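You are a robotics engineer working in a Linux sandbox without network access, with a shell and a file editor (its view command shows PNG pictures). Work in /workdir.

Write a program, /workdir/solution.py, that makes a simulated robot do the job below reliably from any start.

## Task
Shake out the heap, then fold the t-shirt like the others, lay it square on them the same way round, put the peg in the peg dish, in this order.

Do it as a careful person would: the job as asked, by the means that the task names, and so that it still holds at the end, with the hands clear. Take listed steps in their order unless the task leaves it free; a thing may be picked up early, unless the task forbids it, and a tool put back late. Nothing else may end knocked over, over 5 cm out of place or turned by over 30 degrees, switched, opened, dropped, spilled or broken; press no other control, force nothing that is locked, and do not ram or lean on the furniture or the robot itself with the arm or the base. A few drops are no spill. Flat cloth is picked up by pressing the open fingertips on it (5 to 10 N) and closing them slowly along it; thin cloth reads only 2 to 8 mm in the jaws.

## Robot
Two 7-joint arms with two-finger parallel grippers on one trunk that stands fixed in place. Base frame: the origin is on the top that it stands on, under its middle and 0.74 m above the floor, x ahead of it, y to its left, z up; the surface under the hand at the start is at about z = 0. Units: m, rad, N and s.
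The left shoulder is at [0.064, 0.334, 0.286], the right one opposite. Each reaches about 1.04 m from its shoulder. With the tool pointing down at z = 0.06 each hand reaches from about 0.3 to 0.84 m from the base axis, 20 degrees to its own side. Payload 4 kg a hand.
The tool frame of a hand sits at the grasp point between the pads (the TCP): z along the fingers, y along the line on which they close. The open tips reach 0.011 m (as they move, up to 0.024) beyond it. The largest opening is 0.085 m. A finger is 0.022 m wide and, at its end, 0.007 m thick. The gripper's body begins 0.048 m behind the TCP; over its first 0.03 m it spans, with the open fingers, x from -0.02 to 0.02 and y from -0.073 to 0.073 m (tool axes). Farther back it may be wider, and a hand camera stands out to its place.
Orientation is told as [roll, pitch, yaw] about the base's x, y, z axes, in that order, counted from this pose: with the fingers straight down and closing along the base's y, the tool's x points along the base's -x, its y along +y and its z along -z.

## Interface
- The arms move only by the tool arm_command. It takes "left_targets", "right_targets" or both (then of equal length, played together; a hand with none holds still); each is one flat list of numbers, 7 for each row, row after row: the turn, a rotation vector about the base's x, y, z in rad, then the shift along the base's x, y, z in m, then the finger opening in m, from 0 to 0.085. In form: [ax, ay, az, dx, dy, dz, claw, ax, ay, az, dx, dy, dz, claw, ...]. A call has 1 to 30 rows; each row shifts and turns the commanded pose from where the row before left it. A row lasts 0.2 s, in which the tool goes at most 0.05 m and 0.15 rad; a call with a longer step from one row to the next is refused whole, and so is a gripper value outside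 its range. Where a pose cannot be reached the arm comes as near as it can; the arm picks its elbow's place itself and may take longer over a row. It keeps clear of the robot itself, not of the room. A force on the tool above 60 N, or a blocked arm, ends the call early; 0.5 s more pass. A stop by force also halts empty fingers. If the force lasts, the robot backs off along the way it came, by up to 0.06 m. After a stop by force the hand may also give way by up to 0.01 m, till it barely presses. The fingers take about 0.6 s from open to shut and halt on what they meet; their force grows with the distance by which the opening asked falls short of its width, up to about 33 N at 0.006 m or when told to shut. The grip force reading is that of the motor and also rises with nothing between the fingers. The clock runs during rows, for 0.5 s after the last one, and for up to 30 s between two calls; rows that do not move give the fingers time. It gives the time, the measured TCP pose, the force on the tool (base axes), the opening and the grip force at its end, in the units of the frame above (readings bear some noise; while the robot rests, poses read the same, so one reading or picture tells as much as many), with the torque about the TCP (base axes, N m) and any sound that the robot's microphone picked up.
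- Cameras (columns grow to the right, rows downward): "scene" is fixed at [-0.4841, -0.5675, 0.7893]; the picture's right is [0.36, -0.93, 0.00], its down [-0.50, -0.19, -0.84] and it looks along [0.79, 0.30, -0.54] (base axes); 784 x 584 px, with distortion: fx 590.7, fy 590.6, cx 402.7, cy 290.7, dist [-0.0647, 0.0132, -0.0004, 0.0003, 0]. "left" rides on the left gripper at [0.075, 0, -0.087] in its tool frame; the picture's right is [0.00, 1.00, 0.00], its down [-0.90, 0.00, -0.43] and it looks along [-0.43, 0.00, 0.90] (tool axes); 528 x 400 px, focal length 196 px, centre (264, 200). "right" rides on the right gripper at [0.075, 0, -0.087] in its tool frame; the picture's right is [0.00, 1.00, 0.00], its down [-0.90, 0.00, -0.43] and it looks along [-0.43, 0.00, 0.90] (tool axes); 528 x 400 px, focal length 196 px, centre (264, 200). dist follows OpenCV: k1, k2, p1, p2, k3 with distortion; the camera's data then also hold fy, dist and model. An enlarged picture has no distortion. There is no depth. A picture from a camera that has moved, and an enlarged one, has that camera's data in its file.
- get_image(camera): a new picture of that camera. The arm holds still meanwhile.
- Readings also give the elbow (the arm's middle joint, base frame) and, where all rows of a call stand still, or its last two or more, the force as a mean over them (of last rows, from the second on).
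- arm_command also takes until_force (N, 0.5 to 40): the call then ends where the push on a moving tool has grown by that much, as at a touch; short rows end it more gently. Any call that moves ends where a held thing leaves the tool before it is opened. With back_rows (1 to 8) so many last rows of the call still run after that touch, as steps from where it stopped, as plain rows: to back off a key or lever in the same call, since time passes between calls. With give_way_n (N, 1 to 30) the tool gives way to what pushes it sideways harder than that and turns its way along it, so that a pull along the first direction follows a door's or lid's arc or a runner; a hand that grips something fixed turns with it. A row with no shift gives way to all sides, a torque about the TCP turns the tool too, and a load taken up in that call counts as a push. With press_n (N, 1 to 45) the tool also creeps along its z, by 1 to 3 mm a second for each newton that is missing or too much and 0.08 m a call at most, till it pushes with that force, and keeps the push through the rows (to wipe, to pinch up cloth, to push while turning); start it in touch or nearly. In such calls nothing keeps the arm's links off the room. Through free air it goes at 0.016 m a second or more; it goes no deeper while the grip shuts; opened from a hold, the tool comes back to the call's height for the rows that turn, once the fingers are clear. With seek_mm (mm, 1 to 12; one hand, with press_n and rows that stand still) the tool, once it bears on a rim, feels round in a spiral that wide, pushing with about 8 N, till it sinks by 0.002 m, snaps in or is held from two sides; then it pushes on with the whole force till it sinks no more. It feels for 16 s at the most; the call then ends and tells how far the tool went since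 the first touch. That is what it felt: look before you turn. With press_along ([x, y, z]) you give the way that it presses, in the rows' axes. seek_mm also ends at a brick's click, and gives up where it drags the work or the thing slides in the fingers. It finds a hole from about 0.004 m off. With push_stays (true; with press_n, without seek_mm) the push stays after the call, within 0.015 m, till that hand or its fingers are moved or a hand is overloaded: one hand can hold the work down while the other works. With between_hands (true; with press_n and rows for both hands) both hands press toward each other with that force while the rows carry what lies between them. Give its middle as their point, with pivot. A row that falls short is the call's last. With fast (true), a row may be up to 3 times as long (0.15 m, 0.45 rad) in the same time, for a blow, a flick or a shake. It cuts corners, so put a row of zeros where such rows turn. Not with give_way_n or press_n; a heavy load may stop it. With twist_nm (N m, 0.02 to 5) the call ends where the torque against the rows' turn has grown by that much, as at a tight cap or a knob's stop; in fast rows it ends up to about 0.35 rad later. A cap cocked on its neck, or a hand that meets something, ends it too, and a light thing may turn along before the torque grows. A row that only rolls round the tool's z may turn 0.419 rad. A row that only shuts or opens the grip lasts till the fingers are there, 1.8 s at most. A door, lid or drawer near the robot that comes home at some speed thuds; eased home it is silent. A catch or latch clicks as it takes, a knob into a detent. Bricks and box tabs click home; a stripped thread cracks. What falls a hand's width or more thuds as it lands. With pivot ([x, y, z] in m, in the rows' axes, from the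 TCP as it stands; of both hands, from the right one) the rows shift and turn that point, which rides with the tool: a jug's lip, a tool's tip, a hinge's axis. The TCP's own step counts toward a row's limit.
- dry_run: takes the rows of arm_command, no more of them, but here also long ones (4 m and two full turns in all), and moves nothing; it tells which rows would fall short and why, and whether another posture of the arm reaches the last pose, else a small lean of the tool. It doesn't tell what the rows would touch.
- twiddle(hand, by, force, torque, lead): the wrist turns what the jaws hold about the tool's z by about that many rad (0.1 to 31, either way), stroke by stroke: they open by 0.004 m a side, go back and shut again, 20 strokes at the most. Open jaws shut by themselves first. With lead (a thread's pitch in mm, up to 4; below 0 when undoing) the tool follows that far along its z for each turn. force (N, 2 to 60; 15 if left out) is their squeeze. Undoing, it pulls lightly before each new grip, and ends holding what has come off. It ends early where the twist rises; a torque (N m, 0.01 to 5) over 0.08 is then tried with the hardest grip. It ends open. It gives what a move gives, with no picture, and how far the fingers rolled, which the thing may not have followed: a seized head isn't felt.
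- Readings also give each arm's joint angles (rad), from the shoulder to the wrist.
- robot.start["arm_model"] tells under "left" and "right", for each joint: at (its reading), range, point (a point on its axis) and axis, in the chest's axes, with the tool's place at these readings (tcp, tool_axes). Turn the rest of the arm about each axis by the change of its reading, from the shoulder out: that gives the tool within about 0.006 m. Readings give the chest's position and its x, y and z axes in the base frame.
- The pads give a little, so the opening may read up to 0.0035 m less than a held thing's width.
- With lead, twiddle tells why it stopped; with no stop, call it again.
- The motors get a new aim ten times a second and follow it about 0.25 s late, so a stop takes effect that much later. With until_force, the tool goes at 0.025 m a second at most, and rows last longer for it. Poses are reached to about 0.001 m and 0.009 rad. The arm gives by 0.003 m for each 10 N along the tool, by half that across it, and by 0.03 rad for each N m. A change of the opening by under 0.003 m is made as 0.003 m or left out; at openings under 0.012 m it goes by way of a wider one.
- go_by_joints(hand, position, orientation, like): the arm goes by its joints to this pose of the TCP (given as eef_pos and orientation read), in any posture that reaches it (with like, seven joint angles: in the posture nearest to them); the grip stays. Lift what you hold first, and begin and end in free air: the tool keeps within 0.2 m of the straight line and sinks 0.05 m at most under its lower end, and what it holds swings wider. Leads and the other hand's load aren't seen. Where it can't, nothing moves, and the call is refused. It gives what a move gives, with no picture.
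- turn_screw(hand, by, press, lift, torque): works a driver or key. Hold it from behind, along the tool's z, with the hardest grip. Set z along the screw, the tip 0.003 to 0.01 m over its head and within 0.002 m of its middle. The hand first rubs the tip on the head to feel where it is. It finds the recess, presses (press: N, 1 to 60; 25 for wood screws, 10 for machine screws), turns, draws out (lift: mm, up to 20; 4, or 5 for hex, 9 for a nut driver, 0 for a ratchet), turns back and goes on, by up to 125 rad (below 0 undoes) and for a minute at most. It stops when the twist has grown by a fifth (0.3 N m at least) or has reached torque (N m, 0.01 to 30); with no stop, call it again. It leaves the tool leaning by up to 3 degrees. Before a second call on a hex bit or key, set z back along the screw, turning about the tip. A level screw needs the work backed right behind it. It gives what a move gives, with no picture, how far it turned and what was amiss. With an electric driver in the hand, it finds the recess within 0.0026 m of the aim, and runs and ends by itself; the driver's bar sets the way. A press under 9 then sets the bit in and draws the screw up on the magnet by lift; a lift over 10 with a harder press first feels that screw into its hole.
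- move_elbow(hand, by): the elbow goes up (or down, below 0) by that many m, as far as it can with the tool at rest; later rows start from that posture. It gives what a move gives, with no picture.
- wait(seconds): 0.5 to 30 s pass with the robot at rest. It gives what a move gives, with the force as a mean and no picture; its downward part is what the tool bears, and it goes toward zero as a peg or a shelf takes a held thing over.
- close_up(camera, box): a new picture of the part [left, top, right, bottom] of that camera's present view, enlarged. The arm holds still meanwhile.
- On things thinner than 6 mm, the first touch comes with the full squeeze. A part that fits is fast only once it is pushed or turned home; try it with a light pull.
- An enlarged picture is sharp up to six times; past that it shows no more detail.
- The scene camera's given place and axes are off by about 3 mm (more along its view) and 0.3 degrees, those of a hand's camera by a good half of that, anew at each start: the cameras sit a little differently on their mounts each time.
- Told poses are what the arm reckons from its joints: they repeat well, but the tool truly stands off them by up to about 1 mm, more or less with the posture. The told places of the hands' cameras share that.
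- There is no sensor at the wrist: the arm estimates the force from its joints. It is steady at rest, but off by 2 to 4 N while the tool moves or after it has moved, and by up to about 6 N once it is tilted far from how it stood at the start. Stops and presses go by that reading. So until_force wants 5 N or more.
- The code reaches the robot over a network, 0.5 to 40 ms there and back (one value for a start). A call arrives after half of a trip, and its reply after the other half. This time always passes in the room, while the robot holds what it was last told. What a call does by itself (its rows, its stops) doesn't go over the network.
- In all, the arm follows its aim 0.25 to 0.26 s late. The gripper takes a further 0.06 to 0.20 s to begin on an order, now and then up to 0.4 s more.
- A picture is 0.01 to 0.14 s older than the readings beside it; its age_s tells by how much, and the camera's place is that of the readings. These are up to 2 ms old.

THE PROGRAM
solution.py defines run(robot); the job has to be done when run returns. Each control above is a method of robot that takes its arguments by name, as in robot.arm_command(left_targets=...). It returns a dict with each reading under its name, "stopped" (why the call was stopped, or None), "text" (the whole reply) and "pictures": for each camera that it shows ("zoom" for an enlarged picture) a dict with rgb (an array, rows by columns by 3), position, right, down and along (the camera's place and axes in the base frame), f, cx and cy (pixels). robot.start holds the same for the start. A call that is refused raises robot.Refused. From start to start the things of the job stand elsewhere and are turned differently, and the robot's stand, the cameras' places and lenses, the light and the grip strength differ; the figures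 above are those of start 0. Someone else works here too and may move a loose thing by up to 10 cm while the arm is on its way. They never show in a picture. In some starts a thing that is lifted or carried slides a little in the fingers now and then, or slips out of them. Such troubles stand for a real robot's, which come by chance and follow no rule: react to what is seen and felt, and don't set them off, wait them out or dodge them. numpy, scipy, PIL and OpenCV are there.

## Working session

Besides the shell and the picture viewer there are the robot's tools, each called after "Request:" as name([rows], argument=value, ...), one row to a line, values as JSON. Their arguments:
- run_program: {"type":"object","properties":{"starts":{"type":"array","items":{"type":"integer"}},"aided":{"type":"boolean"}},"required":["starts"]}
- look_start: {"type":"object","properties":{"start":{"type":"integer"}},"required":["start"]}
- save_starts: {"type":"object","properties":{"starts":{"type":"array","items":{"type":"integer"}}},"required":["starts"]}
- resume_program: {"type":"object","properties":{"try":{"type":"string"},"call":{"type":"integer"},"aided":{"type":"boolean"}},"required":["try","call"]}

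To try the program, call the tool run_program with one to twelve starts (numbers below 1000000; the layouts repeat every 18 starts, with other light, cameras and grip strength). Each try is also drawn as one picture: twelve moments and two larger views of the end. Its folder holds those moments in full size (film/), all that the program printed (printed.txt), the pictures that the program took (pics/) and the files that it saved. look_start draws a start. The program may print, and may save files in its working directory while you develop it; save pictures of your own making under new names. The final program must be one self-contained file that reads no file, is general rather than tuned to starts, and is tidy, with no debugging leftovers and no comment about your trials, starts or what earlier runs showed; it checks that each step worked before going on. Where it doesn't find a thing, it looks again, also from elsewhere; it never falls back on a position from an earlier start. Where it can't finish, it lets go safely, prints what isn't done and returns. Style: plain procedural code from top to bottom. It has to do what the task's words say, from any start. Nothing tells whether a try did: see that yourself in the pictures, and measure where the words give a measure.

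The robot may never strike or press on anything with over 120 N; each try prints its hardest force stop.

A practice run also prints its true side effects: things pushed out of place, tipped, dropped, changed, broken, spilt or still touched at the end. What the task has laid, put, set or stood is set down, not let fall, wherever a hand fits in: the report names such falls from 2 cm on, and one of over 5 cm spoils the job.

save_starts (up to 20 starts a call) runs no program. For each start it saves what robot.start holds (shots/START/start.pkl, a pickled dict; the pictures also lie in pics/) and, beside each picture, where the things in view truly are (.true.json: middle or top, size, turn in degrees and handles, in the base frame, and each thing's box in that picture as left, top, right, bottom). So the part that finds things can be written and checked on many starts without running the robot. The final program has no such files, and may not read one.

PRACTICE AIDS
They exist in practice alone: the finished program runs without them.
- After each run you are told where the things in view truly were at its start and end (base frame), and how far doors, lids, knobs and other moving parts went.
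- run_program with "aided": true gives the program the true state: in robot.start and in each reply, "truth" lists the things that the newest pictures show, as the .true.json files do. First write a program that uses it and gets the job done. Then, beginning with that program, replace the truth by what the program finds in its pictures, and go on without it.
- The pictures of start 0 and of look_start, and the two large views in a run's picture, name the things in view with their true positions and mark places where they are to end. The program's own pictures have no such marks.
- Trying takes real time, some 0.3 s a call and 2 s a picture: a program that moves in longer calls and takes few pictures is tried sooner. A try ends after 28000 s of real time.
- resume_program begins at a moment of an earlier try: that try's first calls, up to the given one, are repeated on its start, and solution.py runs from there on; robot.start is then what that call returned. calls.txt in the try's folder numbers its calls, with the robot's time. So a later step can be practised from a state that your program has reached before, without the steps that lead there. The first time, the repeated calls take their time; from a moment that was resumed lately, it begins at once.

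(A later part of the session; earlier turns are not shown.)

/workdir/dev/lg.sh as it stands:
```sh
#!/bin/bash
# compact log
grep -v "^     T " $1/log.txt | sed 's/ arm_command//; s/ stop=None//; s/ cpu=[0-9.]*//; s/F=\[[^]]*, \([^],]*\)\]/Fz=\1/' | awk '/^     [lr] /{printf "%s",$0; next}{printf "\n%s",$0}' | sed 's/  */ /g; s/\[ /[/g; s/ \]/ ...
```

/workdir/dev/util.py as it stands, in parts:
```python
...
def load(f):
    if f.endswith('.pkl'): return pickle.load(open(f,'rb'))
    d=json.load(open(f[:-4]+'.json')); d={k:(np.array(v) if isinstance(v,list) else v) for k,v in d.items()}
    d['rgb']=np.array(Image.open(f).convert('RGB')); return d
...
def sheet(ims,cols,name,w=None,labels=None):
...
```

```bash
cd /workdir; bash dev/lg.sh runs/012_start23 | cut -c1-330; echo; grep CLOCK runs/013*/log.txt; ls runs/012_start23
```

```text
CLOCK 04:50:27
#73 [534s t=182.6] advance>look>overview rows=2 l [0.189 0.118 0.381] o=[-0.32 0.2 2.] Fz=-1.1 w=0.0851 f=0.1 q=[0.96 0.1 0.1 1.59 -0.12 1.82 0.27] r [0.33 -0.097 0.5] o=[0.14 0. 3.14] Fz=-1.3 w=0.0851 f=0.0 q=[0.64 0.07 -0.17 1.18 0.11 1.8 -0.78]
#74 [535s t=0.0] get_image advance>look>overview>photograph 
#75 [535s t=0.0] close_up advance>look>enlarge 
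SEE area 0.253 collar (array([0.557, 0.286]), array([-0.016, -1.]))
SEE logo False shape (array([0.454, 0.288]), array([0.08 , -0.997])) 0.6854840058208078 0.1832814364406608 0.12888353075537723
SEE corner [0.686 -0.224] shoulder [0.401 0.232]
SEE hem [0.401 -0.382] tip [0.672 -0.211] neck -0.014918089
SEE side 0.011526498178508817 0.11908829220973588 0.006837611886435585
SEE sleeve [0.16 -0.326]
#76 [545s t=185.8] advance>fold_side>pinch_pair>pinch rows=11 l [0.224 0.128 0.024] o=[-0.05 0.25 1.79] Fz=7.5 w=0.0507 f=0.7 q=[1.07 0.63 0.1 2.24 0.09 0.52 0.29] r [0.336 -0.383 0.024] o=[-0.03 0.12 1.78] Fz=5.8 w=0.0503 f=1.0 q=[-0.17 0.58 0.18 2.36 -0.66 0.34 -0.4]
#78 [582s t=189.3] advance>fold_side>pinch_pair>pinch rows=8 l [0.225 0.128 0.028] o=[-0.05 0.26 1.79] Fz=1.8 w=0.0033 f=32.9 q=[1.06 0.62 0.09 2.24 0.09 0.52 0.29] r [0.336 -0.383 0.027] o=[-0.02 0.12 1.78] Fz=1.9 w=0.0037 f=32.6 q=[-0.16 0.57 0.2 2.35 -0.64 0.36 -0.41]
#80 [621s t=192.9] advance>fold_side rows=14 l [0.58 0.126 0.035] o=[-0.01 0.2 1.79] Fz=0.2 w=0.0033 f=32.7 q=[0.55 0.94 0.15 1.3 0.06 1.01 0.87] r [0.464 -0.382 0.035] o=[-0.03 0.19 1.78] Fz=0.2 w=0.0037 f=32.8 q=[-0.07 0.7 0.28 1.92 -0.56 0.71 -0.61]
#82 [640s t=195.0] advance>fold_side>smooth_out rows=7 l [0.62 0.127 0.084] o=[-0.02 0.2 1.79] Fz=-0.6 w=0.0303 f=0.0 q=[0.5 0.95 0.15 1.09 0.06 1.2 0.91] r [0.504 -0.382 0.084] o=[-0.04 0.19 1.78] Fz=-0.4 w=0.0303 f=0.0 q=[-0.02 0.67 0.34 1.75 -0.49 0.9 -0.73]
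#84 [647s t=196.9] look>overview rows=5 l [0.19 0.118 0.38] o=[-0.43 0.16 1.99] Fz=-0.3 w=0.0851 f=0.1 q=[0.8 0.12 0.02 1.59 -0.19 1.84 0.36] r [0.329 -0.097 0.5] o=[0.14 0.01 3.14] Fz=-0.7 w=0.0851 f=0.0 q=[0.73 0.06 -0.06 1.18 0.1 1.79 -0.76]
#85 [649s t=0.0] get_image look>overview>photograph 
#86 [650s t=0.0] close_up look>enlarge 
#87 [651s t=197.9] advance>look>overview rows=2 l [0.19 0.117 0.379] o=[-0.34 0.17 2.] Fz=-0.6 w=0.0851 f=0.2 q=[0.84 0.1 0. 1.59 -0.15 1.81 0.29] r [0.331 -0.097 0.5] o=[0.14 0. 3.14] Fz=-0.6 w=0.0851 f=0.1 q=[0.74 0.07 -0.06 1.18 0.11 1.79 -0.77]
#88 [653s t=0.0] get_image advance>look>overview>photograph 
#89 [654s t=0.0] close_up advance>look>enlarge 
SEE area 0.176 collar (array([0.545, 0.281]), array([-0.003, -1.]))
SEE logo False shape (array([0.546, 0.281]), array([-0.012, -1.])) 0.6777359377828804 0.13017724489624816 0.01527483779078534
#90 [664s t=201.7] advance>fold_hem>pinch rows=12 l [0.422 -0.379 0.026] o=[-0. -0.4 1.56] Fz=4.6 w=0.05 f=0.7 q=[0.97 1.24 -0.16 0.7 -0.09 0.86 0.64] r [0.654 -0.381 0.027] o=[0.02 -0.22 4.7] Fz=5.6 w=0.0503 f=2.0 q=[-0.24 1.04 -0.55 1.28 0.81 1.06 1.03]
#92 [686s t=204.4] advance>fold_hem>pinch rows=8 l [0.423 -0.378 0.03] o=[-0. -0.4 1.56] Fz=1.8 w=0.0044 f=23.5 q=[0.97 1.24 -0.15 0.7 -0.09 0.86 0.63] r [0.653 -0.381 0.029] o=[0.02 -0.22 4.7] Fz=2.9 w=0.0052 f=33.0 q=[-0.24 1.04 -0.55 1.28 0.81 1.06 1.03]
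#94 [721s t=207.8] advance>fold_hem rows=13 l [0.424 -0.091 0.19] o=[0.01 0.12 1.56] Fz=-0.8 w=0.0044 f=23.3 q=[0.89 0.74 -0.02 1.14 0.09 1.34 0.66] r [0.656 -0.091 0.188] o=[0.09 0.12 4.7] Fz=-0.7 w=0.0048 f=32.8 q=[0.03 0.92 -0.77 1.03 0.56 1.25 0.89]
#96 [724s t=0.0] get_image advance>fold_hem>photograph 
SEE slide 0.213284863669255 0.1554995884738118 0.2297636506909313
#97 [744s t=209.8] advance>fold_hem rows=7 l [0.427 0.052 0.043] o=[-0.03 0.21 1.56] Fz=1.4 w=0.0044 f=23.4 q=[0.75 0.79 0.03 1.63 0.15 0.88 0.75] r [0.66 0.049 0.044] o=[0.06 0.21 4.7] Fz=0.6 w=0.0048 f=32.7 q=[0.26 1.2 -0.7 0.89 0.57 1.04 0.79]
#99 [766s t=211.9] advance>fold_hem>smooth_out rows=7 l [0.427 0.094 0.089] o=[-0.03 0.2 1.55] Fz=-0.4 w=0.0303 f=0.1 q=[0.68 0.67 0.02 1.7 0.16 0.94 0.81] r [0.66 0.089 0.092] o=[0.07 0.21 4.7] Fz=-0.4 w=0.03 f=0.0 q=[0.35 1.19 -0.7 0.71 0.55 1.19 0.79]
#101 [774s t=214.5] look>overview rows=7 l [0.19 0.118 0.38] o=[-0.1 -0.11 1.98] Fz=-1.5 w=0.0851 f=0.1 q=[0.71 -0.17 -0.09 1.79 -0.17 1.52 0.37] r [0.331 -0.098 0.5] o=[0.14 0. 3.15] Fz=-0.9 w=0.0851 f=0.1 q=[0.36 0.09 -0.49 1.16 0.15 1.81 -0.81]
#102 [776s t=0.0] get_image look>overview>photograph 
#103 [776s t=0.0] close_up look>enlarge 
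#104 [778s t=215.6] advance>look>overview rows=2 l [0.19 0.118 0.38] o=[-0.09 -0.09 2.] Fz=-0.3 w=0.0851 f=0.1 q=[0.72 -0.17 -0.12 1.78 -0.14 1.52 0.31] r [0.33 -0.097 0.5] o=[0.14 0. 3.14] Fz=-0.4 w=0.0851 f=0.0 q=[0.37 0.09 -0.49 1.16 0.15 1.81 -0.81]
#105 [779s t=0.0] get_image advance>look>overview>photograph 
#106 [779s t=0.0] close_up advance>look>enlarge 
SEE area 0.087 collar (array([0.547, 0.135]), array([0.004, -1.]))
SEE logo False shape (array([0.546, 0.135]), array([-0.009, -1.])) 0.3249825164806791 0.13990547678892457 0.007124965835458186
SEE corner None shoulder None
SEE loose None
#107 [793s t=218.8] advance>pinch rows=9 r [0.432 -0.166 0.025] o=[-0.17 -0.07 3.55] Fz=12.0 w=0.0599 f=6.3 q=[0.15 0.8 -0.39 1.8 0.37 0.8 -0.33]
#108 [803s t=219.9] advance>pinch rows=9 stop=stopped in row 2 (right hand): the held thing left the tool; the commanded pose is now the measured one r [0.432 -0.166 0.025] o=[-0.17 -0.06 3.55] Fz=3.9 w=0.0503 f=1.6 q=[0.15 0.8 -0.39 1.8 0.37 0.79 -0.33]
 !! stopped in row 2 (right hand) the held thing left the tool; the commanded pose is now the measured one
EXC Traceback (most recent call last):
 File "solution.py", line 1029, in run
 try: main(Spy(robot))
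 ~~~~^^^^^^^^^^^^
 File "solution.py", line 1051, in main
 shape = advance()
 File "solution.py", line 930, in advance
 pinch({hand: (tip, jaw_yaw(hand, tip, across(tip - SHOULDER[hand][:2])))})
 ~~~~~^^^^^^^^^^^^^^^^^^^^^^^^^^^^^^^^^^^^^^^^^^^^^^^^^^^^^^^^^^^^^^^^^^^^^
 File "solution.py", line 638, in pinch
 play(extend(staying(*spots), np.outer(rises, [0, 0, 1]), grips))
 ~~~~^^^^^^^^^^^^^^^^^^^^^^^^^^^^^^^^^^^^^^^^^^^^^^^^^^^^^^^^^^^^
 File "solution.py", line 249, in play
 raise Setback(state['reply']['stopped'])
<run_path>.Setback: stopped in row 2 (right hand): the held thing left the tool; the commanded pose is now the measured one

runs/013_start12/log.txt:CLOCK 04:56:58
runs/013_start6/log.txt:CLOCK 04:56:57
calls.txt
film
film.png
log.txt
p074_overview_right.pkl
p075_look_rightz.pkl
p085_overview_right.pkl
p086_look_rightz.pkl
p088_overview_right.pkl
p089_look_rightz.pkl
p096_fold_hem_right.pkl
p102_overview_right.pkl
p103_look_rightz.pkl
p105_overview_right.pkl
p106_look_rightz.pkl
pics
printed.txt
q076_pinch.jpg
q078_pinch.jpg
q080_fold_side.jpg
q082_smooth_out.jpg
q090_pinch.jpg
q092_pinch.jpg
q094_fold_hem.jpg
q097_fold_hem.jpg
q099_smooth_out.jpg
s073.st
s074.st
s075.st
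s076.st
s077.st
s078.st
s079.st
s080.st
s081.st
s082.st
s083.st
s084.st
s085.st
s086.st
s087.st
s088.st
s089.st
s090.st
s091.st
s092.st
s093.st
s094.st
s095.st
s096.st
s097.st
s098.st
s099.st
s100.st
s101.st
s102.st
s103.st
s104.st
s105.st
s106.st
s107.st
s108.st
solution.py
```

```bash
cd /workdir && bash dev/lg.sh runs/013_start12 | cut -c1-300
```

```text
CLOCK 04:56:58
#1 [3s t=2.2] begin rows=8 l [0.36 -0. 0.359] o=[-0.01 0. 1.56] Fz=0.5 w=0.0852 f=0.0 q=[1.11 0.33 0.42 1.31 -0.14 1.54 0.88] r [0.36 -0.5 0.36] o=[0.13 -0.54 2.17] Fz=-0.1 w=0.0852 f=0.1 q=[0.24 -0.11 0.25 1.94 0.61 1.22 -1.14]
#2 [5s t=3.8] overview rows=5 l [0.19 0.066 0.381] o=[-0.34 0.21 1.99] Fz=-1.8 w=0.0852 f=0.0 q=[1.3 0.22 0.45 1.47 -0.21 1.86 0.29] r [0.331 -0.149 0.5] o=[0.15 0. 3.14] Fz=0.2 w=0.0852 f=0.0 q=[0.58 -0.02 -0.09 1.26 0.1 1.78 -0.66]
#3 [7s t=5.6] go_by_joints overview>settle_left_elbow>take_posture rows=0 l [0.19 0.066 0.38] o=[-0.34 0.21 2.] Fz=0.8 w=0.0852 f=0.1 q=[1.7 0.21 0.89 1.51 -0.21 1.82 0.32]
#4 [8s t=0.0] get_image overview>photograph 
#5 [11s t=8.4] ending>view_tray rows=5 l [0.19 0.065 0.38] o=[-0.25 0.21 2.] Fz=0.1 w=0.0852 f=0.1 q=[1.7 0.22 0.88 1.5 -0.21 1.83 0.32] r [0.164 -0.649 0.421] o=[0.09 -0.02 3.13] Fz=0.6 w=0.0852 f=0.0 q=[0.64 -0.56 1.19 1.5 0.49 1.74 0.63]
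#6 [12s t=0.0] get_image ending>view_tray>photograph 
PILE (array([0.251, -0.658]), array([-0.999, -0.044])) 0.3566824652978492 [0.193 0.082]
#7 [22s t=17.0] go_by_joints ending>lift_folded>take_posture rows=0 r [0.41 -0.164 0.2] o=[0.09 -0.02 3.24] Fz=1.5 w=0.0852 f=0.1 q=[0.83 0.12 0.04 2.4 1.31 0.46 -1.86]
#8 [26s t=19.9] ending>lift_folded rows=7 l [0.556 -0.064 0.15] o=[0.11 -0.36 0.3] Fz=0.5 w=0.0852 f=0.0 q=[0.33 0.76 -0.38 1.4 0.02 0.73 2.26]
 !! the left upper arm leant on something, up to 12 N 
#9 [29s t=22.4] ending>lift_folded>pinch rows=8 l [0.558 -0.065 0.021] o=[0.42 0.08 0.3] Fz=3.5 w=0.0708 f=1.3 q=[0.93 0.96 0.17 1.43 0.43 0.59 1.65] r [0.331 -0.062 0.021] o=[0.42 -0.06 3.24] Fz=7.3 w=0.0716 f=2.8 q=[1.05 0.68 -0.05 2.3 1.58 0.43 -2.54]
#10 [34s t=25.7] ending>lift_folded>pinch rows=9 l [0.557 -0.064 0.027] o=[0.42 0.08 0.3] Fz=1.6 w=0.0 f=18.2 q=[0.93 0.94 0.16 1.43 0.43 0.6 1.65] r [0.331 -0.065 0.027] o=[0.42 -0.04 3.24] Fz=0.4 w=0.0 f=18.2 q=[1.05 0.66 -0.06 2.29 1.5 0.44 -2.45]
#11 [39s t=28.8] ending>lift_folded rows=9 l [0.464 -0.11 0.381] o=[0.11 -0.36 1.45] Fz=1.0 w=0.0 f=17.7 q=[0.76 0.45 0.04 1.11 -0.21 1.26 1.] r [0.376 -0.319 0.38] o=[0.71 -0.34 4.38] Fz=-0.3 w=0.0 f=18.2 q=[1.58 -0.46 0.49 2.19 1. 1.46 -0.08]
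#12 [45s t=32.8] ending>lay_on_pile rows=12 l [0.087 -0.552 0.379] o=[-0.33 -1.09 1.91] Fz=1.1 w=0.0 f=17.7 q=[1.34 0.85 -0.15 0.9 -0.81 0.47 0.42] r [0.097 -0.778 0.38] o=[0.6 -0.45 4.84] Fz=0.2 w=0.0 f=17.7 q=[0.68 -1.41 0.56 1.78 1.23 1.74 2.12]
#13 [50s t=36.0] ending>lay_on_pile rows=9 l [0.183 -0.548 0.161] o=[-0.34 -1.01 1.92] Fz=1.1 w=0.0 f=17.7 q=[1.07 1.18 -0.45 0.93 -0.9 0.38 0.88] r [0.192 -0.775 0.16] o=[0.63 -0.43 4.86] Fz=0.1 w=0.0 f=17.5 q=[0.8 -1.86 0.87 2.24 1.68 1.58 1.97]
#14 [55s t=37.9] ending>lay_on_pile rows=3 l [0.19 -0.547 0.078] o=[-0.16 -0.82 1.9] Fz=-0.2 w=0.0 f=17.2 q=[1.29 1.22 -0.07 0.84 -0.76 0.41 0.56] r [0.201 -0.774 0.079] o=[0.19 0.14 4.85] Fz=0.8 w=0.0 f=17.8 q=[1.06 -1.59 1.29 1.68 1.35 1.72 2.06]
#15 [58s t=40.6] ending>lay_on_pile>smooth_out rows=7 l [0.231 -0.546 0.128] o=[-0.15 -0.83 1.9] Fz=-0.9 w=0.03 f=0.0 q=[1.25 1.18 -0.01 0.74 -0.71 0.57 0.47] r [0.241 -0.771 0.128] o=[0.2 0.14 4.85] Fz=1.4 w=0.03 f=0.0 q=[1.16 -1.49 1.25 1.62 1.27 1.74 2.]
#16 [61s t=42.9] ending>view_tray rows=7 l [0.19 0.067 0.381] o=[-0.3 0.25 2.] Fz=-0.6 w=0.0852 f=0.1 q=[1.22 0.2 0.3 1.47 -0.16 1.84 0.22] r [0.165 -0.65 0.42] o=[0.08 0.02 3.15] Fz=0.1 w=0.0852 f=0.1 q=[0.6 -0.47 1.31 1.48 0.39 1.72 0.76]
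#17 [63s t=0.0] get_image ending>view_tray>photograph 
PLACED ((array([0.251, -0.658]), array([-0.999, -0.045])), np.float64(0.3574627647150819)) [0.188 0.079]
#18 [63s t=0.0] close_up ending>enlarge 
#19 [65s t=44.8] ending>put_peg_away>view_tray rows=2 l [0.19 0.065 0.379] o=[-0.3 0.26 2.] Fz=-2.1 w=0.0852 f=0.0 q=[1.22 0.24 0.3 1.44 -0.15 1.88 0.2] r [0.283 -0.649 0.42] o=[0.1 -0.02 3.14] Fz=2.1 w=0.0852 f=0.1 q=[1.07 -0.42 1.58 1.38 0.38 1.65 0.58]
#20 [66s t=0.0] get_image ending>put_peg_away>view_tray>photograph 
#21 [68s t=46.5] ending>put_peg_away rows=4 r [0.378 -0.566 0.12] o=[-0. 0.02 2.98] Fz=1.4 w=0.0504 f=0.1 q=[1.78 -0.67 2.14 1.96 0.7 0.92 -0.16]
#22 [69s t=0.0] get_image ending>put_peg_away>photograph 
#23 [71s t=49.8] ending>put_peg_away rows=8 r [0.38 -0.566 0.028] o=[-0. -0. 2.98] Fz=0.3 w=0.014 f=22.0 q=[1.93 -0.81 2.37 2.05 0.94 0.67 -0.36]
#24 [75s t=51.9] ending>put_peg_away rows=8 r [0.408 -0.686 0.12] o=[0.01 0. 1.3] Fz=-0.2 w=0.014 f=22.0 q=[1.98 -0.69 2.64 1.62 0.39 0.93 -1.32]
SEE peg (array([0.379, -0.565]), array([0.986, -0.164]), np.float64(0.08351466548288633), np.float64(0.015782362986021536)) dish (array([0.408, -0.687]), array([0.275, 0.962]), np.float64(0.1266464231930488), np.float64(0.10769070728725445)) 0.014
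#25 [76s t=0.0] get_image ending>put_peg_away>photograph 
#26 [79s t=54.9] ending>put_peg_away rows=9 r [0.41 -0.685 0.114] o=[-0. -0. 1.3] Fz=0.6 w=0.03 f=0.1 q=[1.99 -0.7 2.64 1.62 0.39 0.92 -1.33]
#27 [82s t=57.3] ending>put_peg_away>view_tray rows=7 l [0.19 0.066 0.38] o=[-0.31 0.29 2.] Fz=-2.1 w=0.0852 f=0.0 q=[1.22 0.25 0.3 1.43 -0.15 1.89 0.2] r [0.284 -0.649 0.42] o=[0.08 -0.01 3.12] Fz=0.4 w=0.0852 f=0.0 q=[1.23 -0.74 1.18 1.37 0.75 1.9 0.16]
#28 [82s t=0.0] get_image ending>put_peg_away>view_tray>photograph 
```

```bash
cd /workdir/runs/012_start23 && python - <<'E'
import sys; sys.path.insert(0,'/workdir/dev'); from util import *
ims=[np.array(Image.open(f))[100:480,100:620] for f in ['q080_fold_side.jpg','q094_fold_hem.jpg','q097_fold_hem.jpg']]
ims+=[load(f)['rgb'] for f in ['p089_look_rightz.pkl','p096_fold_hem_right.pkl','p106_look_rightz.pkl']]
sheet(ims,3,'/workdir/v/a.png',560)
E
grep "^     T" log.txt | tail -4
```

```text
     T {'centre': [0.54, -0.038, 0.013], 'top_z': 0.059, 'own_corners': [[0.593, 0.077, 0.033], [0.465, 0.099, 0.041], [0.609, -0.021, 0.02], [0.457, 0.002, 0.007]], 'lies_open': 0.25, 'neck': [0.544, 0.117, 0.003]}
     T {'centre': [0.54, -0.038, 0.013], 'top_z': 0.059, 'own_corners': [[0.593, 0.077, 0.033], [0.465, 0.099, 0.041], [0.609, -0.021, 0.02], [0.457, 0.002, 0.007]], 'lies_open': 0.25, 'neck': [0.544, 0.117, 0.003]}
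     T {'centre': [0.54, -0.038, 0.013], 'top_z': 0.059, 'own_corners': [[0.593, 0.077, 0.033], [0.465, 0.099, 0.041], [0.609, -0.021, 0.02], [0.457, 0.002, 0.007]], 'lies_open': 0.25, 'neck': [0.544, 0.117, 0.003]}
     T {'centre': [0.54, -0.038, 0.013], 'top_z': 0.059, 'own_corners': [[0.593, 0.077, 0.033], [0.465, 0.099, 0.041], [0.609, -0.021, 0.02], [0.457, 0.002, 0.007]], 'lies_open': 0.25, 'neck': [0.544, 0.117, 0.003]}
```

View /workdir/v/a.png

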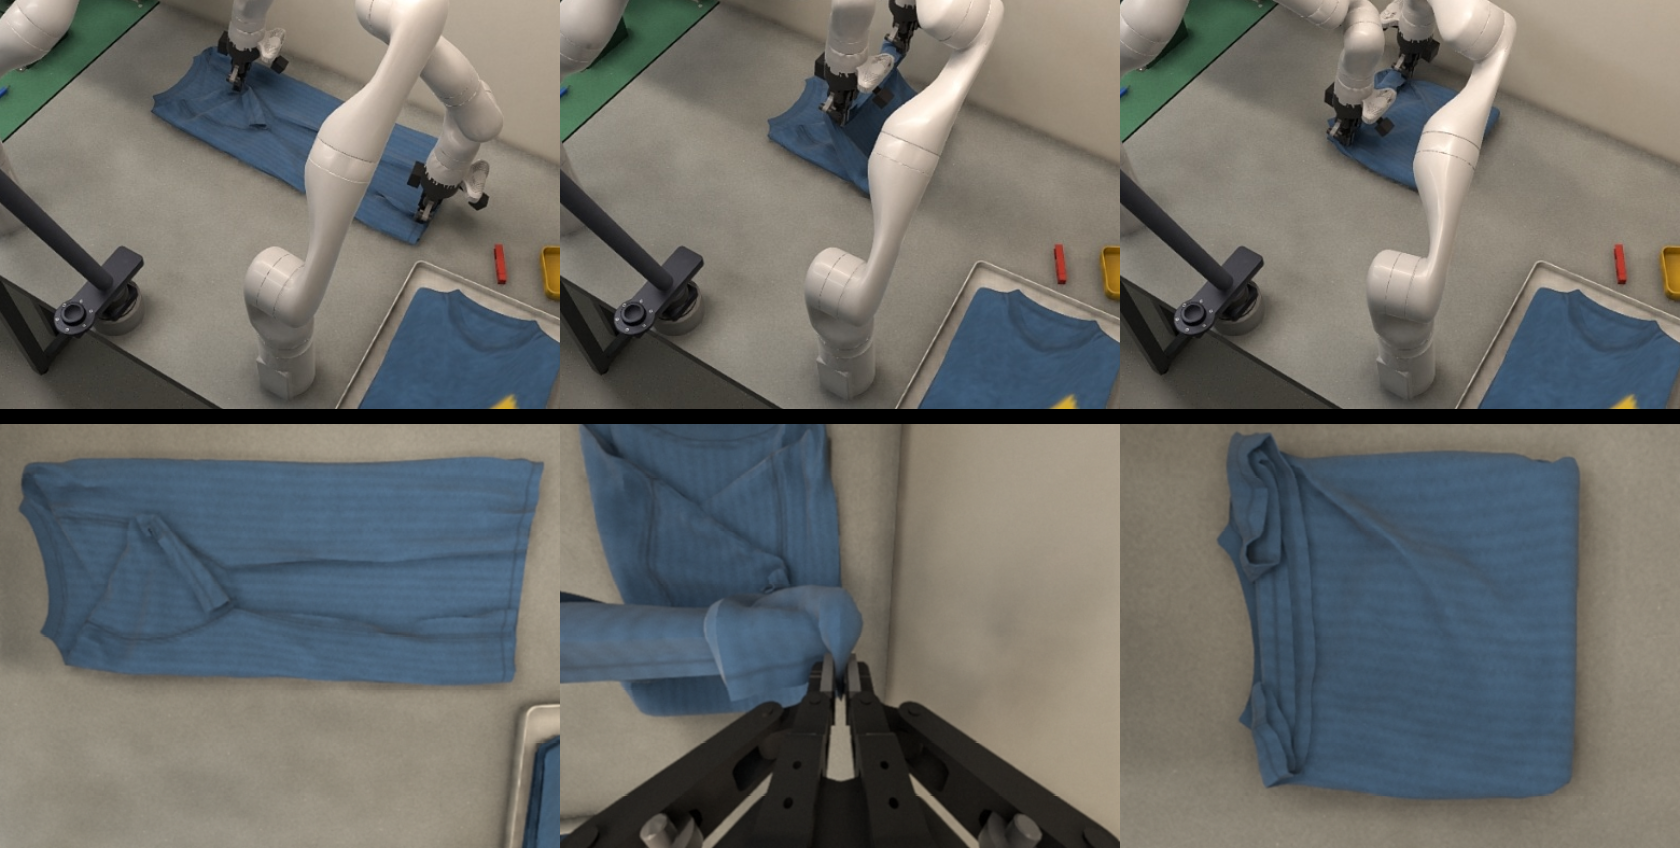

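```bash
cd /workdir; ls; wc -l src/*.py dev/*.py; cat src/a_motion.py
```

```text
dev
mk.sh
pics
runs
shots
solution.py
src
src_v1
src_v2
start0
v
  283 src/a_motion.py
  284 src/b_vision.py
  214 src/c_unfold.py
   90 src/d_fold.py
  116 src/f_job.py
  113 dev/base.py
   29 dev/chain.py
   18 dev/e1.py
   22 dev/e2.py
   46 dev/e3.py
   25 dev/e4.py
   25 dev/e5.py
   43 dev/hook.py
   51 dev/kin.py
   17 dev/m1.py
   26 dev/m2.py
   27 dev/m3.py
   25 dev/m4.py
   23 dev/m5.py
   22 dev/m6.py
   21 dev/m7.py
   24 dev/main1.py
   12 dev/main2.py
   24 dev/main3.py
   42 dev/mock.py
   16 dev/opt.py
   13 dev/show.py
    6 dev/t1.py
   36 dev/t2.py
   19 dev/t3.py
   13 dev/t4.py
   18 dev/t5.py
   21 dev/t6.py
   17 dev/t7.py
   11 dev/t8.py
   44 dev/util.py
 1836 total
import cv2
import numpy as np
from scipy.ndimage import gaussian_filter1d, maximum_filter1d
from scipy.optimize import least_squares
from scipy.spatial.transform import Rotation

HANDS = ('left', 'right')
OTHER = {'left': 'right', 'right': 'left'}
SHOULDER = {'left': np.array([0.06, 0.33, 0.286]), 'right': np.array([0.06, -0.33, 0.286])}
LINKS = (0, 0, 0.4208, 0, 0.3143, 0, 0.3095)
JOINT_LIMITS = np.array([3.05, 2.2, 3.05, 2.53, 3.05, 2.04, 3.05])
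ARM_RADII = np.array([0.06, 0.065, 0.07, 0.07, 0.07, 0.06] + [0.047] * 7 + [0.03, 0.02, 0.02, 0.012])
POSTS = np.concatenate([np.linspace([0, 0, 0.03], [-0.19, 0, 0.95], 10)]
                       + [np.linspace(top * [1, 1, 0.1], top, 4) for top in SHOULDER.values()])
OPEN = 0.085
ELBOW_ASIDE = {'left': -0.06, 'right': 0}

# How firmly a waypoint keeps its lean along and across the jaws' travel, and its yaw.
LOOSE, STEADY, PINCH, AIMED, FIXED = (0.1, 0.1, 0.15), (0.5, 0.25, 2), (8, 0.4, 8), (3, 3, 3), (30, 30, 30)

state = {}


class Setback(Exception):
    """A step did not work out; the job goes on from a fresh look."""


# ---------------------------------------------------------------- arms
# A pose is [x, y, z, lean x, lean y, yaw, opening]: the hand is yawed, then its tip is leaned toward (lean x, lean y).

def unit(vector):
    return np.asarray(vector, float) / np.linalg.norm(vector)


def across(vector):
    return np.array([-vector[1], vector[0]])


def heading(vector):
    return np.arctan2(vector[1], vector[0])


def turn_of(poses):
    poses = np.reshape(poses, (-1, 7))
    lean = np.c_[poses[:, 4], -poses[:, 3], 0 * poses[:, 3]]
    return Rotation.from_rotvec(lean) * Rotation.from_rotvec(poses[:, 5:6] * [0, 0, 1])


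def take_reading(reply):
    state['reply'] = reply
    for hand in HANDS:
        turn = Rotation.from_euler('xyz', reply[hand + '_orientation'])
        tip = turn.apply([0, 0, -1])
        lean = tip[:2] / np.sinc(np.arccos(np.clip(-tip[2], -1, 1)) / np.pi)
        yaw = (Rotation.from_rotvec([lean[1], -lean[0], 0]).inv() * turn).as_rotvec()[2]
        yaw += 2 * np.pi * np.round((state[hand][5] - yaw) / (2 * np.pi))
        state[hand] = np.r_[reply[hand + '_eef_pos'], lean, yaw, state[hand][6]]


def arm_frames(hand, joints):
    """Joint points, joint axes, tool point and tool axes for a batch of joint angles."""
    side = 1 if hand == 'left' else -1
    x, y, z = np.eye(3)[:, None] + np.zeros((len(joints), 3))
    point = SHOULDER[hand] + 0 * x
    signs = np.array([-side, 1, side, 1, side, 1, side])
    cos, sin = np.cos(joints * signs).T[..., None], np.sin(joints * signs).T[..., None]
    points, axes = [], []
    for i in range(7):
        points.append(point)
        if i % 2:
            axes.append(y)
            x, z = cos[i] * x - sin[i] * z, cos[i] * z + sin[i] * x
        else:
            axes.append(signs[i] * z)
            x, y = cos[i] * x + sin[i] * y, cos[i] * y - sin[i] * x
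            point = point + LINKS[i] * z
    return np.stack(points, 1), np.stack(axes, 1), point, np.stack([-x, -y, z], 2)


def arm_spheres(hand, joints, opening):
    points, _, tcp, tool = arm_frames(hand, joints)
    shoulder, elbow, wrist = points[:, 1], points[:, 3], points[:, 5]
    spheres = [shoulder + (elbow - shoulder) * k for k in (0.3, 0.48, 0.6, 0.72, 0.85, 1)]
    spheres += [elbow + (wrist - elbow) * k for k in (0.25, 0.5, 0.75, 1)]
    spheres += [tcp + tool @ np.array(k) for k in ([0, 0, -0.24], [0, 0, -0.17], [0, 0, -0.1], [0.08, 0, -0.1])]
    spheres += [tcp - 0.055 * tool[..., 2] + k * (0.025 + 0.35 * opening[:, None]) * tool[..., 1] for k in (-1, 1)]
    return np.stack(spheres + [tcp], 1)


def follow(hand, paths):
    """Joint angles with which the arm follows each of a batch of pose paths, moving its joints least."""
    goals = turn_of(paths).as_matrix().reshape(paths.shape[:2] + (3, 3)) * [-1, 1, -1]
    joints = np.tile(state['reply'][hand + '_joint angles'], (len(paths), 1))
    offset = arm_frames(hand, joints[:1])[2] - state[hand][:3]
    course = []
    for k in list(range(paths.shape[1])) + [-1]:
        points, axes, tcp, tool = arm_frames(hand, joints)
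        spin = goals[:, k] @ tool.transpose(0, 2, 1)
        spin = spin[:, [2, 0, 1], [1, 2, 0]] - spin[:, [1, 2, 0], [2, 0, 1]]
        error = np.concatenate([paths[:, k, :3] + offset - tcp, 0.15 * spin], 1)
        jacobian = np.concatenate([np.cross(axes, tcp[:, None] - points), 0.3 * axes], 2)
        normal = jacobian.transpose(0, 2, 1) @ jacobian + 3e-4 * np.eye(6)
        joints = joints + (jacobian @ np.linalg.solve(normal, error[..., None]))[..., 0]
        course.append(joints)
    return np.stack(course[:-2] + course[-1:], 1)


def room_clearance(spheres):
    """Gap between each sphere of an arm and the shelf, the neighbouring bench, the walls and the table."""
    wall, edge = state['corner']
    gaps = [wall + np.interp(spheres[..., 2], [0.05, 0.4], [0.012, -0.02]) - spheres[..., 0],
            spheres[..., 1] - edge + 1.36, spheres[..., 2] + 0.03]
    for low, high in (([wall - 0.365, edge - 0.255, 0.36], [2, 2, 0.38]), ([wall - 0.35, edge - 0.24, 0.38], [2, 2, 0.47]),
                      ([wall - 0.15, edge - 0.24, 0.27], [2, 2, 0.36]), ([wall - 0.5, edge + 0.02, 0], [2, 2, 0.2])):
        outside = np.maximum(low - spheres, spheres - high)
        gaps.append(np.linalg.norm(np.maximum(outside, 0), axis=-1) + np.minimum(outside.max(-1), 0))
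    return np.min(gaps, 0) - ARM_RADII


def nearest(spheres, others):
    squares = np.square(others).sum(-1)[:, None] - 2 * spheres @ others.transpose(0, 2, 1)
    return np.sqrt(squares.min(-1) + np.square(spheres).sum(-1) + 1e-9)


def strain(hand, paths, others):
    """Residuals that grow where paths come near limits, singular postures, the room or the other arm."""
    joints = follow(hand, paths)
    count, steps = joints.shape[:2]
    spheres = arm_spheres(hand, joints.reshape(-1, 7), paths[..., 6].ravel()).reshape(count, steps, -1, 3)
    wrist = paths[..., :3] + 0.3095 * turn_of(paths).apply([0, 0, 1]).reshape(count, steps, 3) - SHOULDER[hand]
    span = np.linalg.norm(wrist, axis=-1)
    arm_gap = nearest(spheres, others) - ARM_RADII
    post_gap = (nearest(spheres, POSTS[None]) - ARM_RADII)[..., 4:]
    excess = [40 * (span - 0.715), 40 * (0.27 - span), 4 * (np.abs(joints) - JOINT_LIMITS + 0.15),
              1.0 * (0.45 - joints[..., 5]), 3 * (0.18 - np.linalg.norm(wrist[..., :2], axis=-1)),
              2 * (np.linalg.norm(paths[..., 3:5], axis=-1) - 1.6), 30 * (0.035 - room_clearance(spheres)),
              30 * (0.09 - arm_gap), 30 * (0.08 - post_gap)]
    motion = np.diff(joints, axis=1, prepend=np.tile(state['reply'][hand + '_joint angles'], (count, 1, 1)))
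    outward = wrist[:, -1, :2] / np.linalg.norm(wrist[:, -1, :2], axis=1, keepdims=True)
    elbow = spheres[:, -1, 5, :2] - SHOULDER[hand][:2]
    posture = [2.5 * (outward[:, 0] * elbow[:, 1] - outward[:, 1] * elbow[:, 0] - ELBOW_ASIDE[hand])]
    parts = [np.maximum(part, 0) for part in excess] + [0.8 * motion] + posture
    return np.concatenate([part.reshape(count, -1) for part in parts], 1), spheres


def plan(hand, knots, firmness, samples, others):
    """Choose lean and yaw at the knots, as near the wanted ones as the arm and the room allow."""
    places = np.concatenate([k + np.arange(1, n + 1) / n for k, n in enumerate(samples)])
    blend = np.maximum(1 - np.abs(places[:, None] - np.arange(len(knots))), 0)
    cos, sin = np.cos(knots[1:, 5]), np.sin(knots[1:, 5])

    def changed(changes):
        trial = np.tile(knots, (len(changes), 1, 1))
        trial[:, 1:, 3:6] += changes.reshape(len(changes), -1, 3)
        return trial

    def residuals(changes):
        x, y, yaw = changes.reshape(len(changes), -1, 3).transpose(2, 0, 1)
        wanted = np.stack([cos * y - sin * x, cos * x + sin * y, yaw], -1) * firmness
        return np.c_[strain(hand, blend @ changed(changes), others)[0], wanted.reshape(len(changes), -1)]

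    def slopes(change):
        values = residuals(change + np.r_[np.zeros((1, len(change))), 0.01 * np.eye(len(change))])
        return (values[1:] - values[0]).T / 0.01

    share = np.where(firmness[:, 1] < 1, np.clip(0.35 + 1.3 * (knots[1:, 2] - 0.3), 0.35, 1), 0)
    leans = [(0, 0, 0)] + [(r * np.cos(a), r * np.sin(a), 0) for r in (0.7, 1.3) for a in np.arange(10) * np.pi / 5]
    guesses = np.array([np.outer(share, lean).ravel() for lean in leans])
    guess = guesses[np.argmin(np.square(residuals(guesses)).sum(1))]
    best = least_squares(lambda change: residuals(change[None])[0], guess, slopes, max_nfev=14, ftol=0.01).x
    knots = changed(best[None])[0]
    return knots, strain(hand, (blend @ knots)[None], others)[1][0]


def to(point=None, z=None, yaw=None, lean=(0, 0), grip=None, firm=LOOSE):
    """A waypoint; what is left out stays as it was at the waypoint before."""
    pose = np.full(7, np.nan)
    if point is not None:
        pose[:len(point)] = point
    for index, value in ((2, z), (slice(3, 5), lean), (5, yaw), (6, grip)):
        if value is not None:
            pose[index] = value
    return pose, firm


def route(left=None, right=None, speed=0.5):
    """Poses, one for each row, that lead the hands through their waypoints together."""
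    wishes = {hand: points for hand, points in (('right', right), ('left', left)) if points}
    knots = {}
    for hand, points in wishes.items():
        knots[hand] = [state[hand]]
        for pose, _ in points:
            knots[hand].append(np.where(np.isnan(pose), knots[hand][-1], pose))
        knots[hand] = np.array(knots[hand])

    def longest(columns):
        return np.max([np.linalg.norm(np.diff(k[:, columns], axis=0), axis=1) for k in knots.values()], 0)

    samples = np.ceil(np.maximum(longest(slice(0, 3)) / 0.06, longest(slice(5, 6)) / 0.3) + 1.01).astype(int)
    bodies = {hand: arm_spheres(hand, np.array([state['reply'][hand + '_joint angles']]), state[hand][6:])
              for hand in HANDS}
    order = list(wishes)
    if len(order) == 2:
        bodies['left'] = bodies['left'] * 0 + SHOULDER['left']
        order.append('right')
    wanted = dict(knots)
    for step, hand in enumerate(order):
        if step == 2 and (nearest(bodies['left'], bodies['right']) - ARM_RADII).min() > 0.085:
            break
        firmness = np.array([firm for _, firm in wishes[hand]], float)
        knots[hand], bodies[hand] = plan(hand, wanted[hand], firmness, samples, bodies[OTHER[hand]])
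    for hand in wishes:
        if room_clearance(bodies[hand]).min() < min(0.003, room_clearance(bodies[hand][0]).min() - 0.003):
            raise Setback(f'the {hand} arm has no clear way')
    counts = np.maximum(longest(slice(0, 3)) / (0.2 * np.array(speed)), longest(slice(3, 6)) / 0.3)
    counts = np.maximum(np.ceil(counts - 0.05), 1).astype(int)
    return {hand: np.concatenate([np.linspace(k[i], k[i + 1], n + 1)[1:] for i, n in enumerate(counts)])
            for hand, k in knots.items()}


def extend(paths, shifts, grips=None):
    """Append rows that shift all the hands alike and may change their opening."""
    longer = {}
    for hand, path in paths.items():
        rows = np.tile(path[-1], (len(shifts), 1))
        rows[:, :3] += np.cumsum(shifts, axis=0)
        if grips is not None:
            rows[:, 6] = grips
        longer[hand] = np.r_[path, rows]
    return longer


def staying(*hands):
    return {hand: state[hand][None] for hand in hands}


def play(paths, **options):
    """Run the poses on the robot; a call that ends early is a setback."""
    length = len(next(iter(paths.values())))
    for first in range(0, length, 30):
        for hand, path in paths.items():
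            poses = np.r_[[path[first - 1] if first else state[hand]], path[first:first + 30]]
            turns = (turn_of(poses[1:]) * turn_of(poses[:-1]).inv()).as_rotvec()
            options[hand + '_targets'] = np.c_[turns, np.diff(poses[:, :3], axis=0), poses[1:, 6]].ravel().tolist()
            state[hand] = poses[-1]
        goals = {hand: state[hand][:3] for hand in paths}
        take_reading(state['robot'].arm_command(fast='press_n' not in options, **options))
        if state['reply']['stopped']:
            raise Setback(state['reply']['stopped'])
        if any(np.linalg.norm(state[hand][:3] - goal) > 0.025 for hand, goal in goals.items()):
            raise Setback('a hand fell short')


def move(left=None, right=None, speed=0.5):
    play(route(left, right, speed))


def take_posture(hand, waypoint, like):
    """Go to a waypoint by the joints, so that the elbow ends on a chosen side."""
    pose = waypoint[0]
    state[hand][5] = pose[5]
    angles = turn_of(pose)[0].as_euler('xyz').tolist()
    take_reading(state['robot'].go_by_joints(hand=hand, position=pose[:3].tolist(), orientation=angles, like=like))


def holds(hand):
    return state[hand][6] == 0 and state['reply'][hand + '_grip_width'] > 0.0007


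def check_holds(*hands):
    for hand in hands:
        if not holds(hand):
            raise Setback(f'the {hand} hand has no cloth')


def jaw_yaw(hand, point, direction, wanted=None):
    """The yaw that makes the jaws travel along a direction and keeps the wrist far from its stops."""
    if wanted is None:
        wanted = heading(np.asarray(point)[:2] - SHOULDER[hand][:2]) + np.pi - 0.5 * (hand == 'left')
    yaw = heading(direction) + np.pi / 2
    return yaw + np.pi * np.round((wanted - yaw) / np.pi)
```

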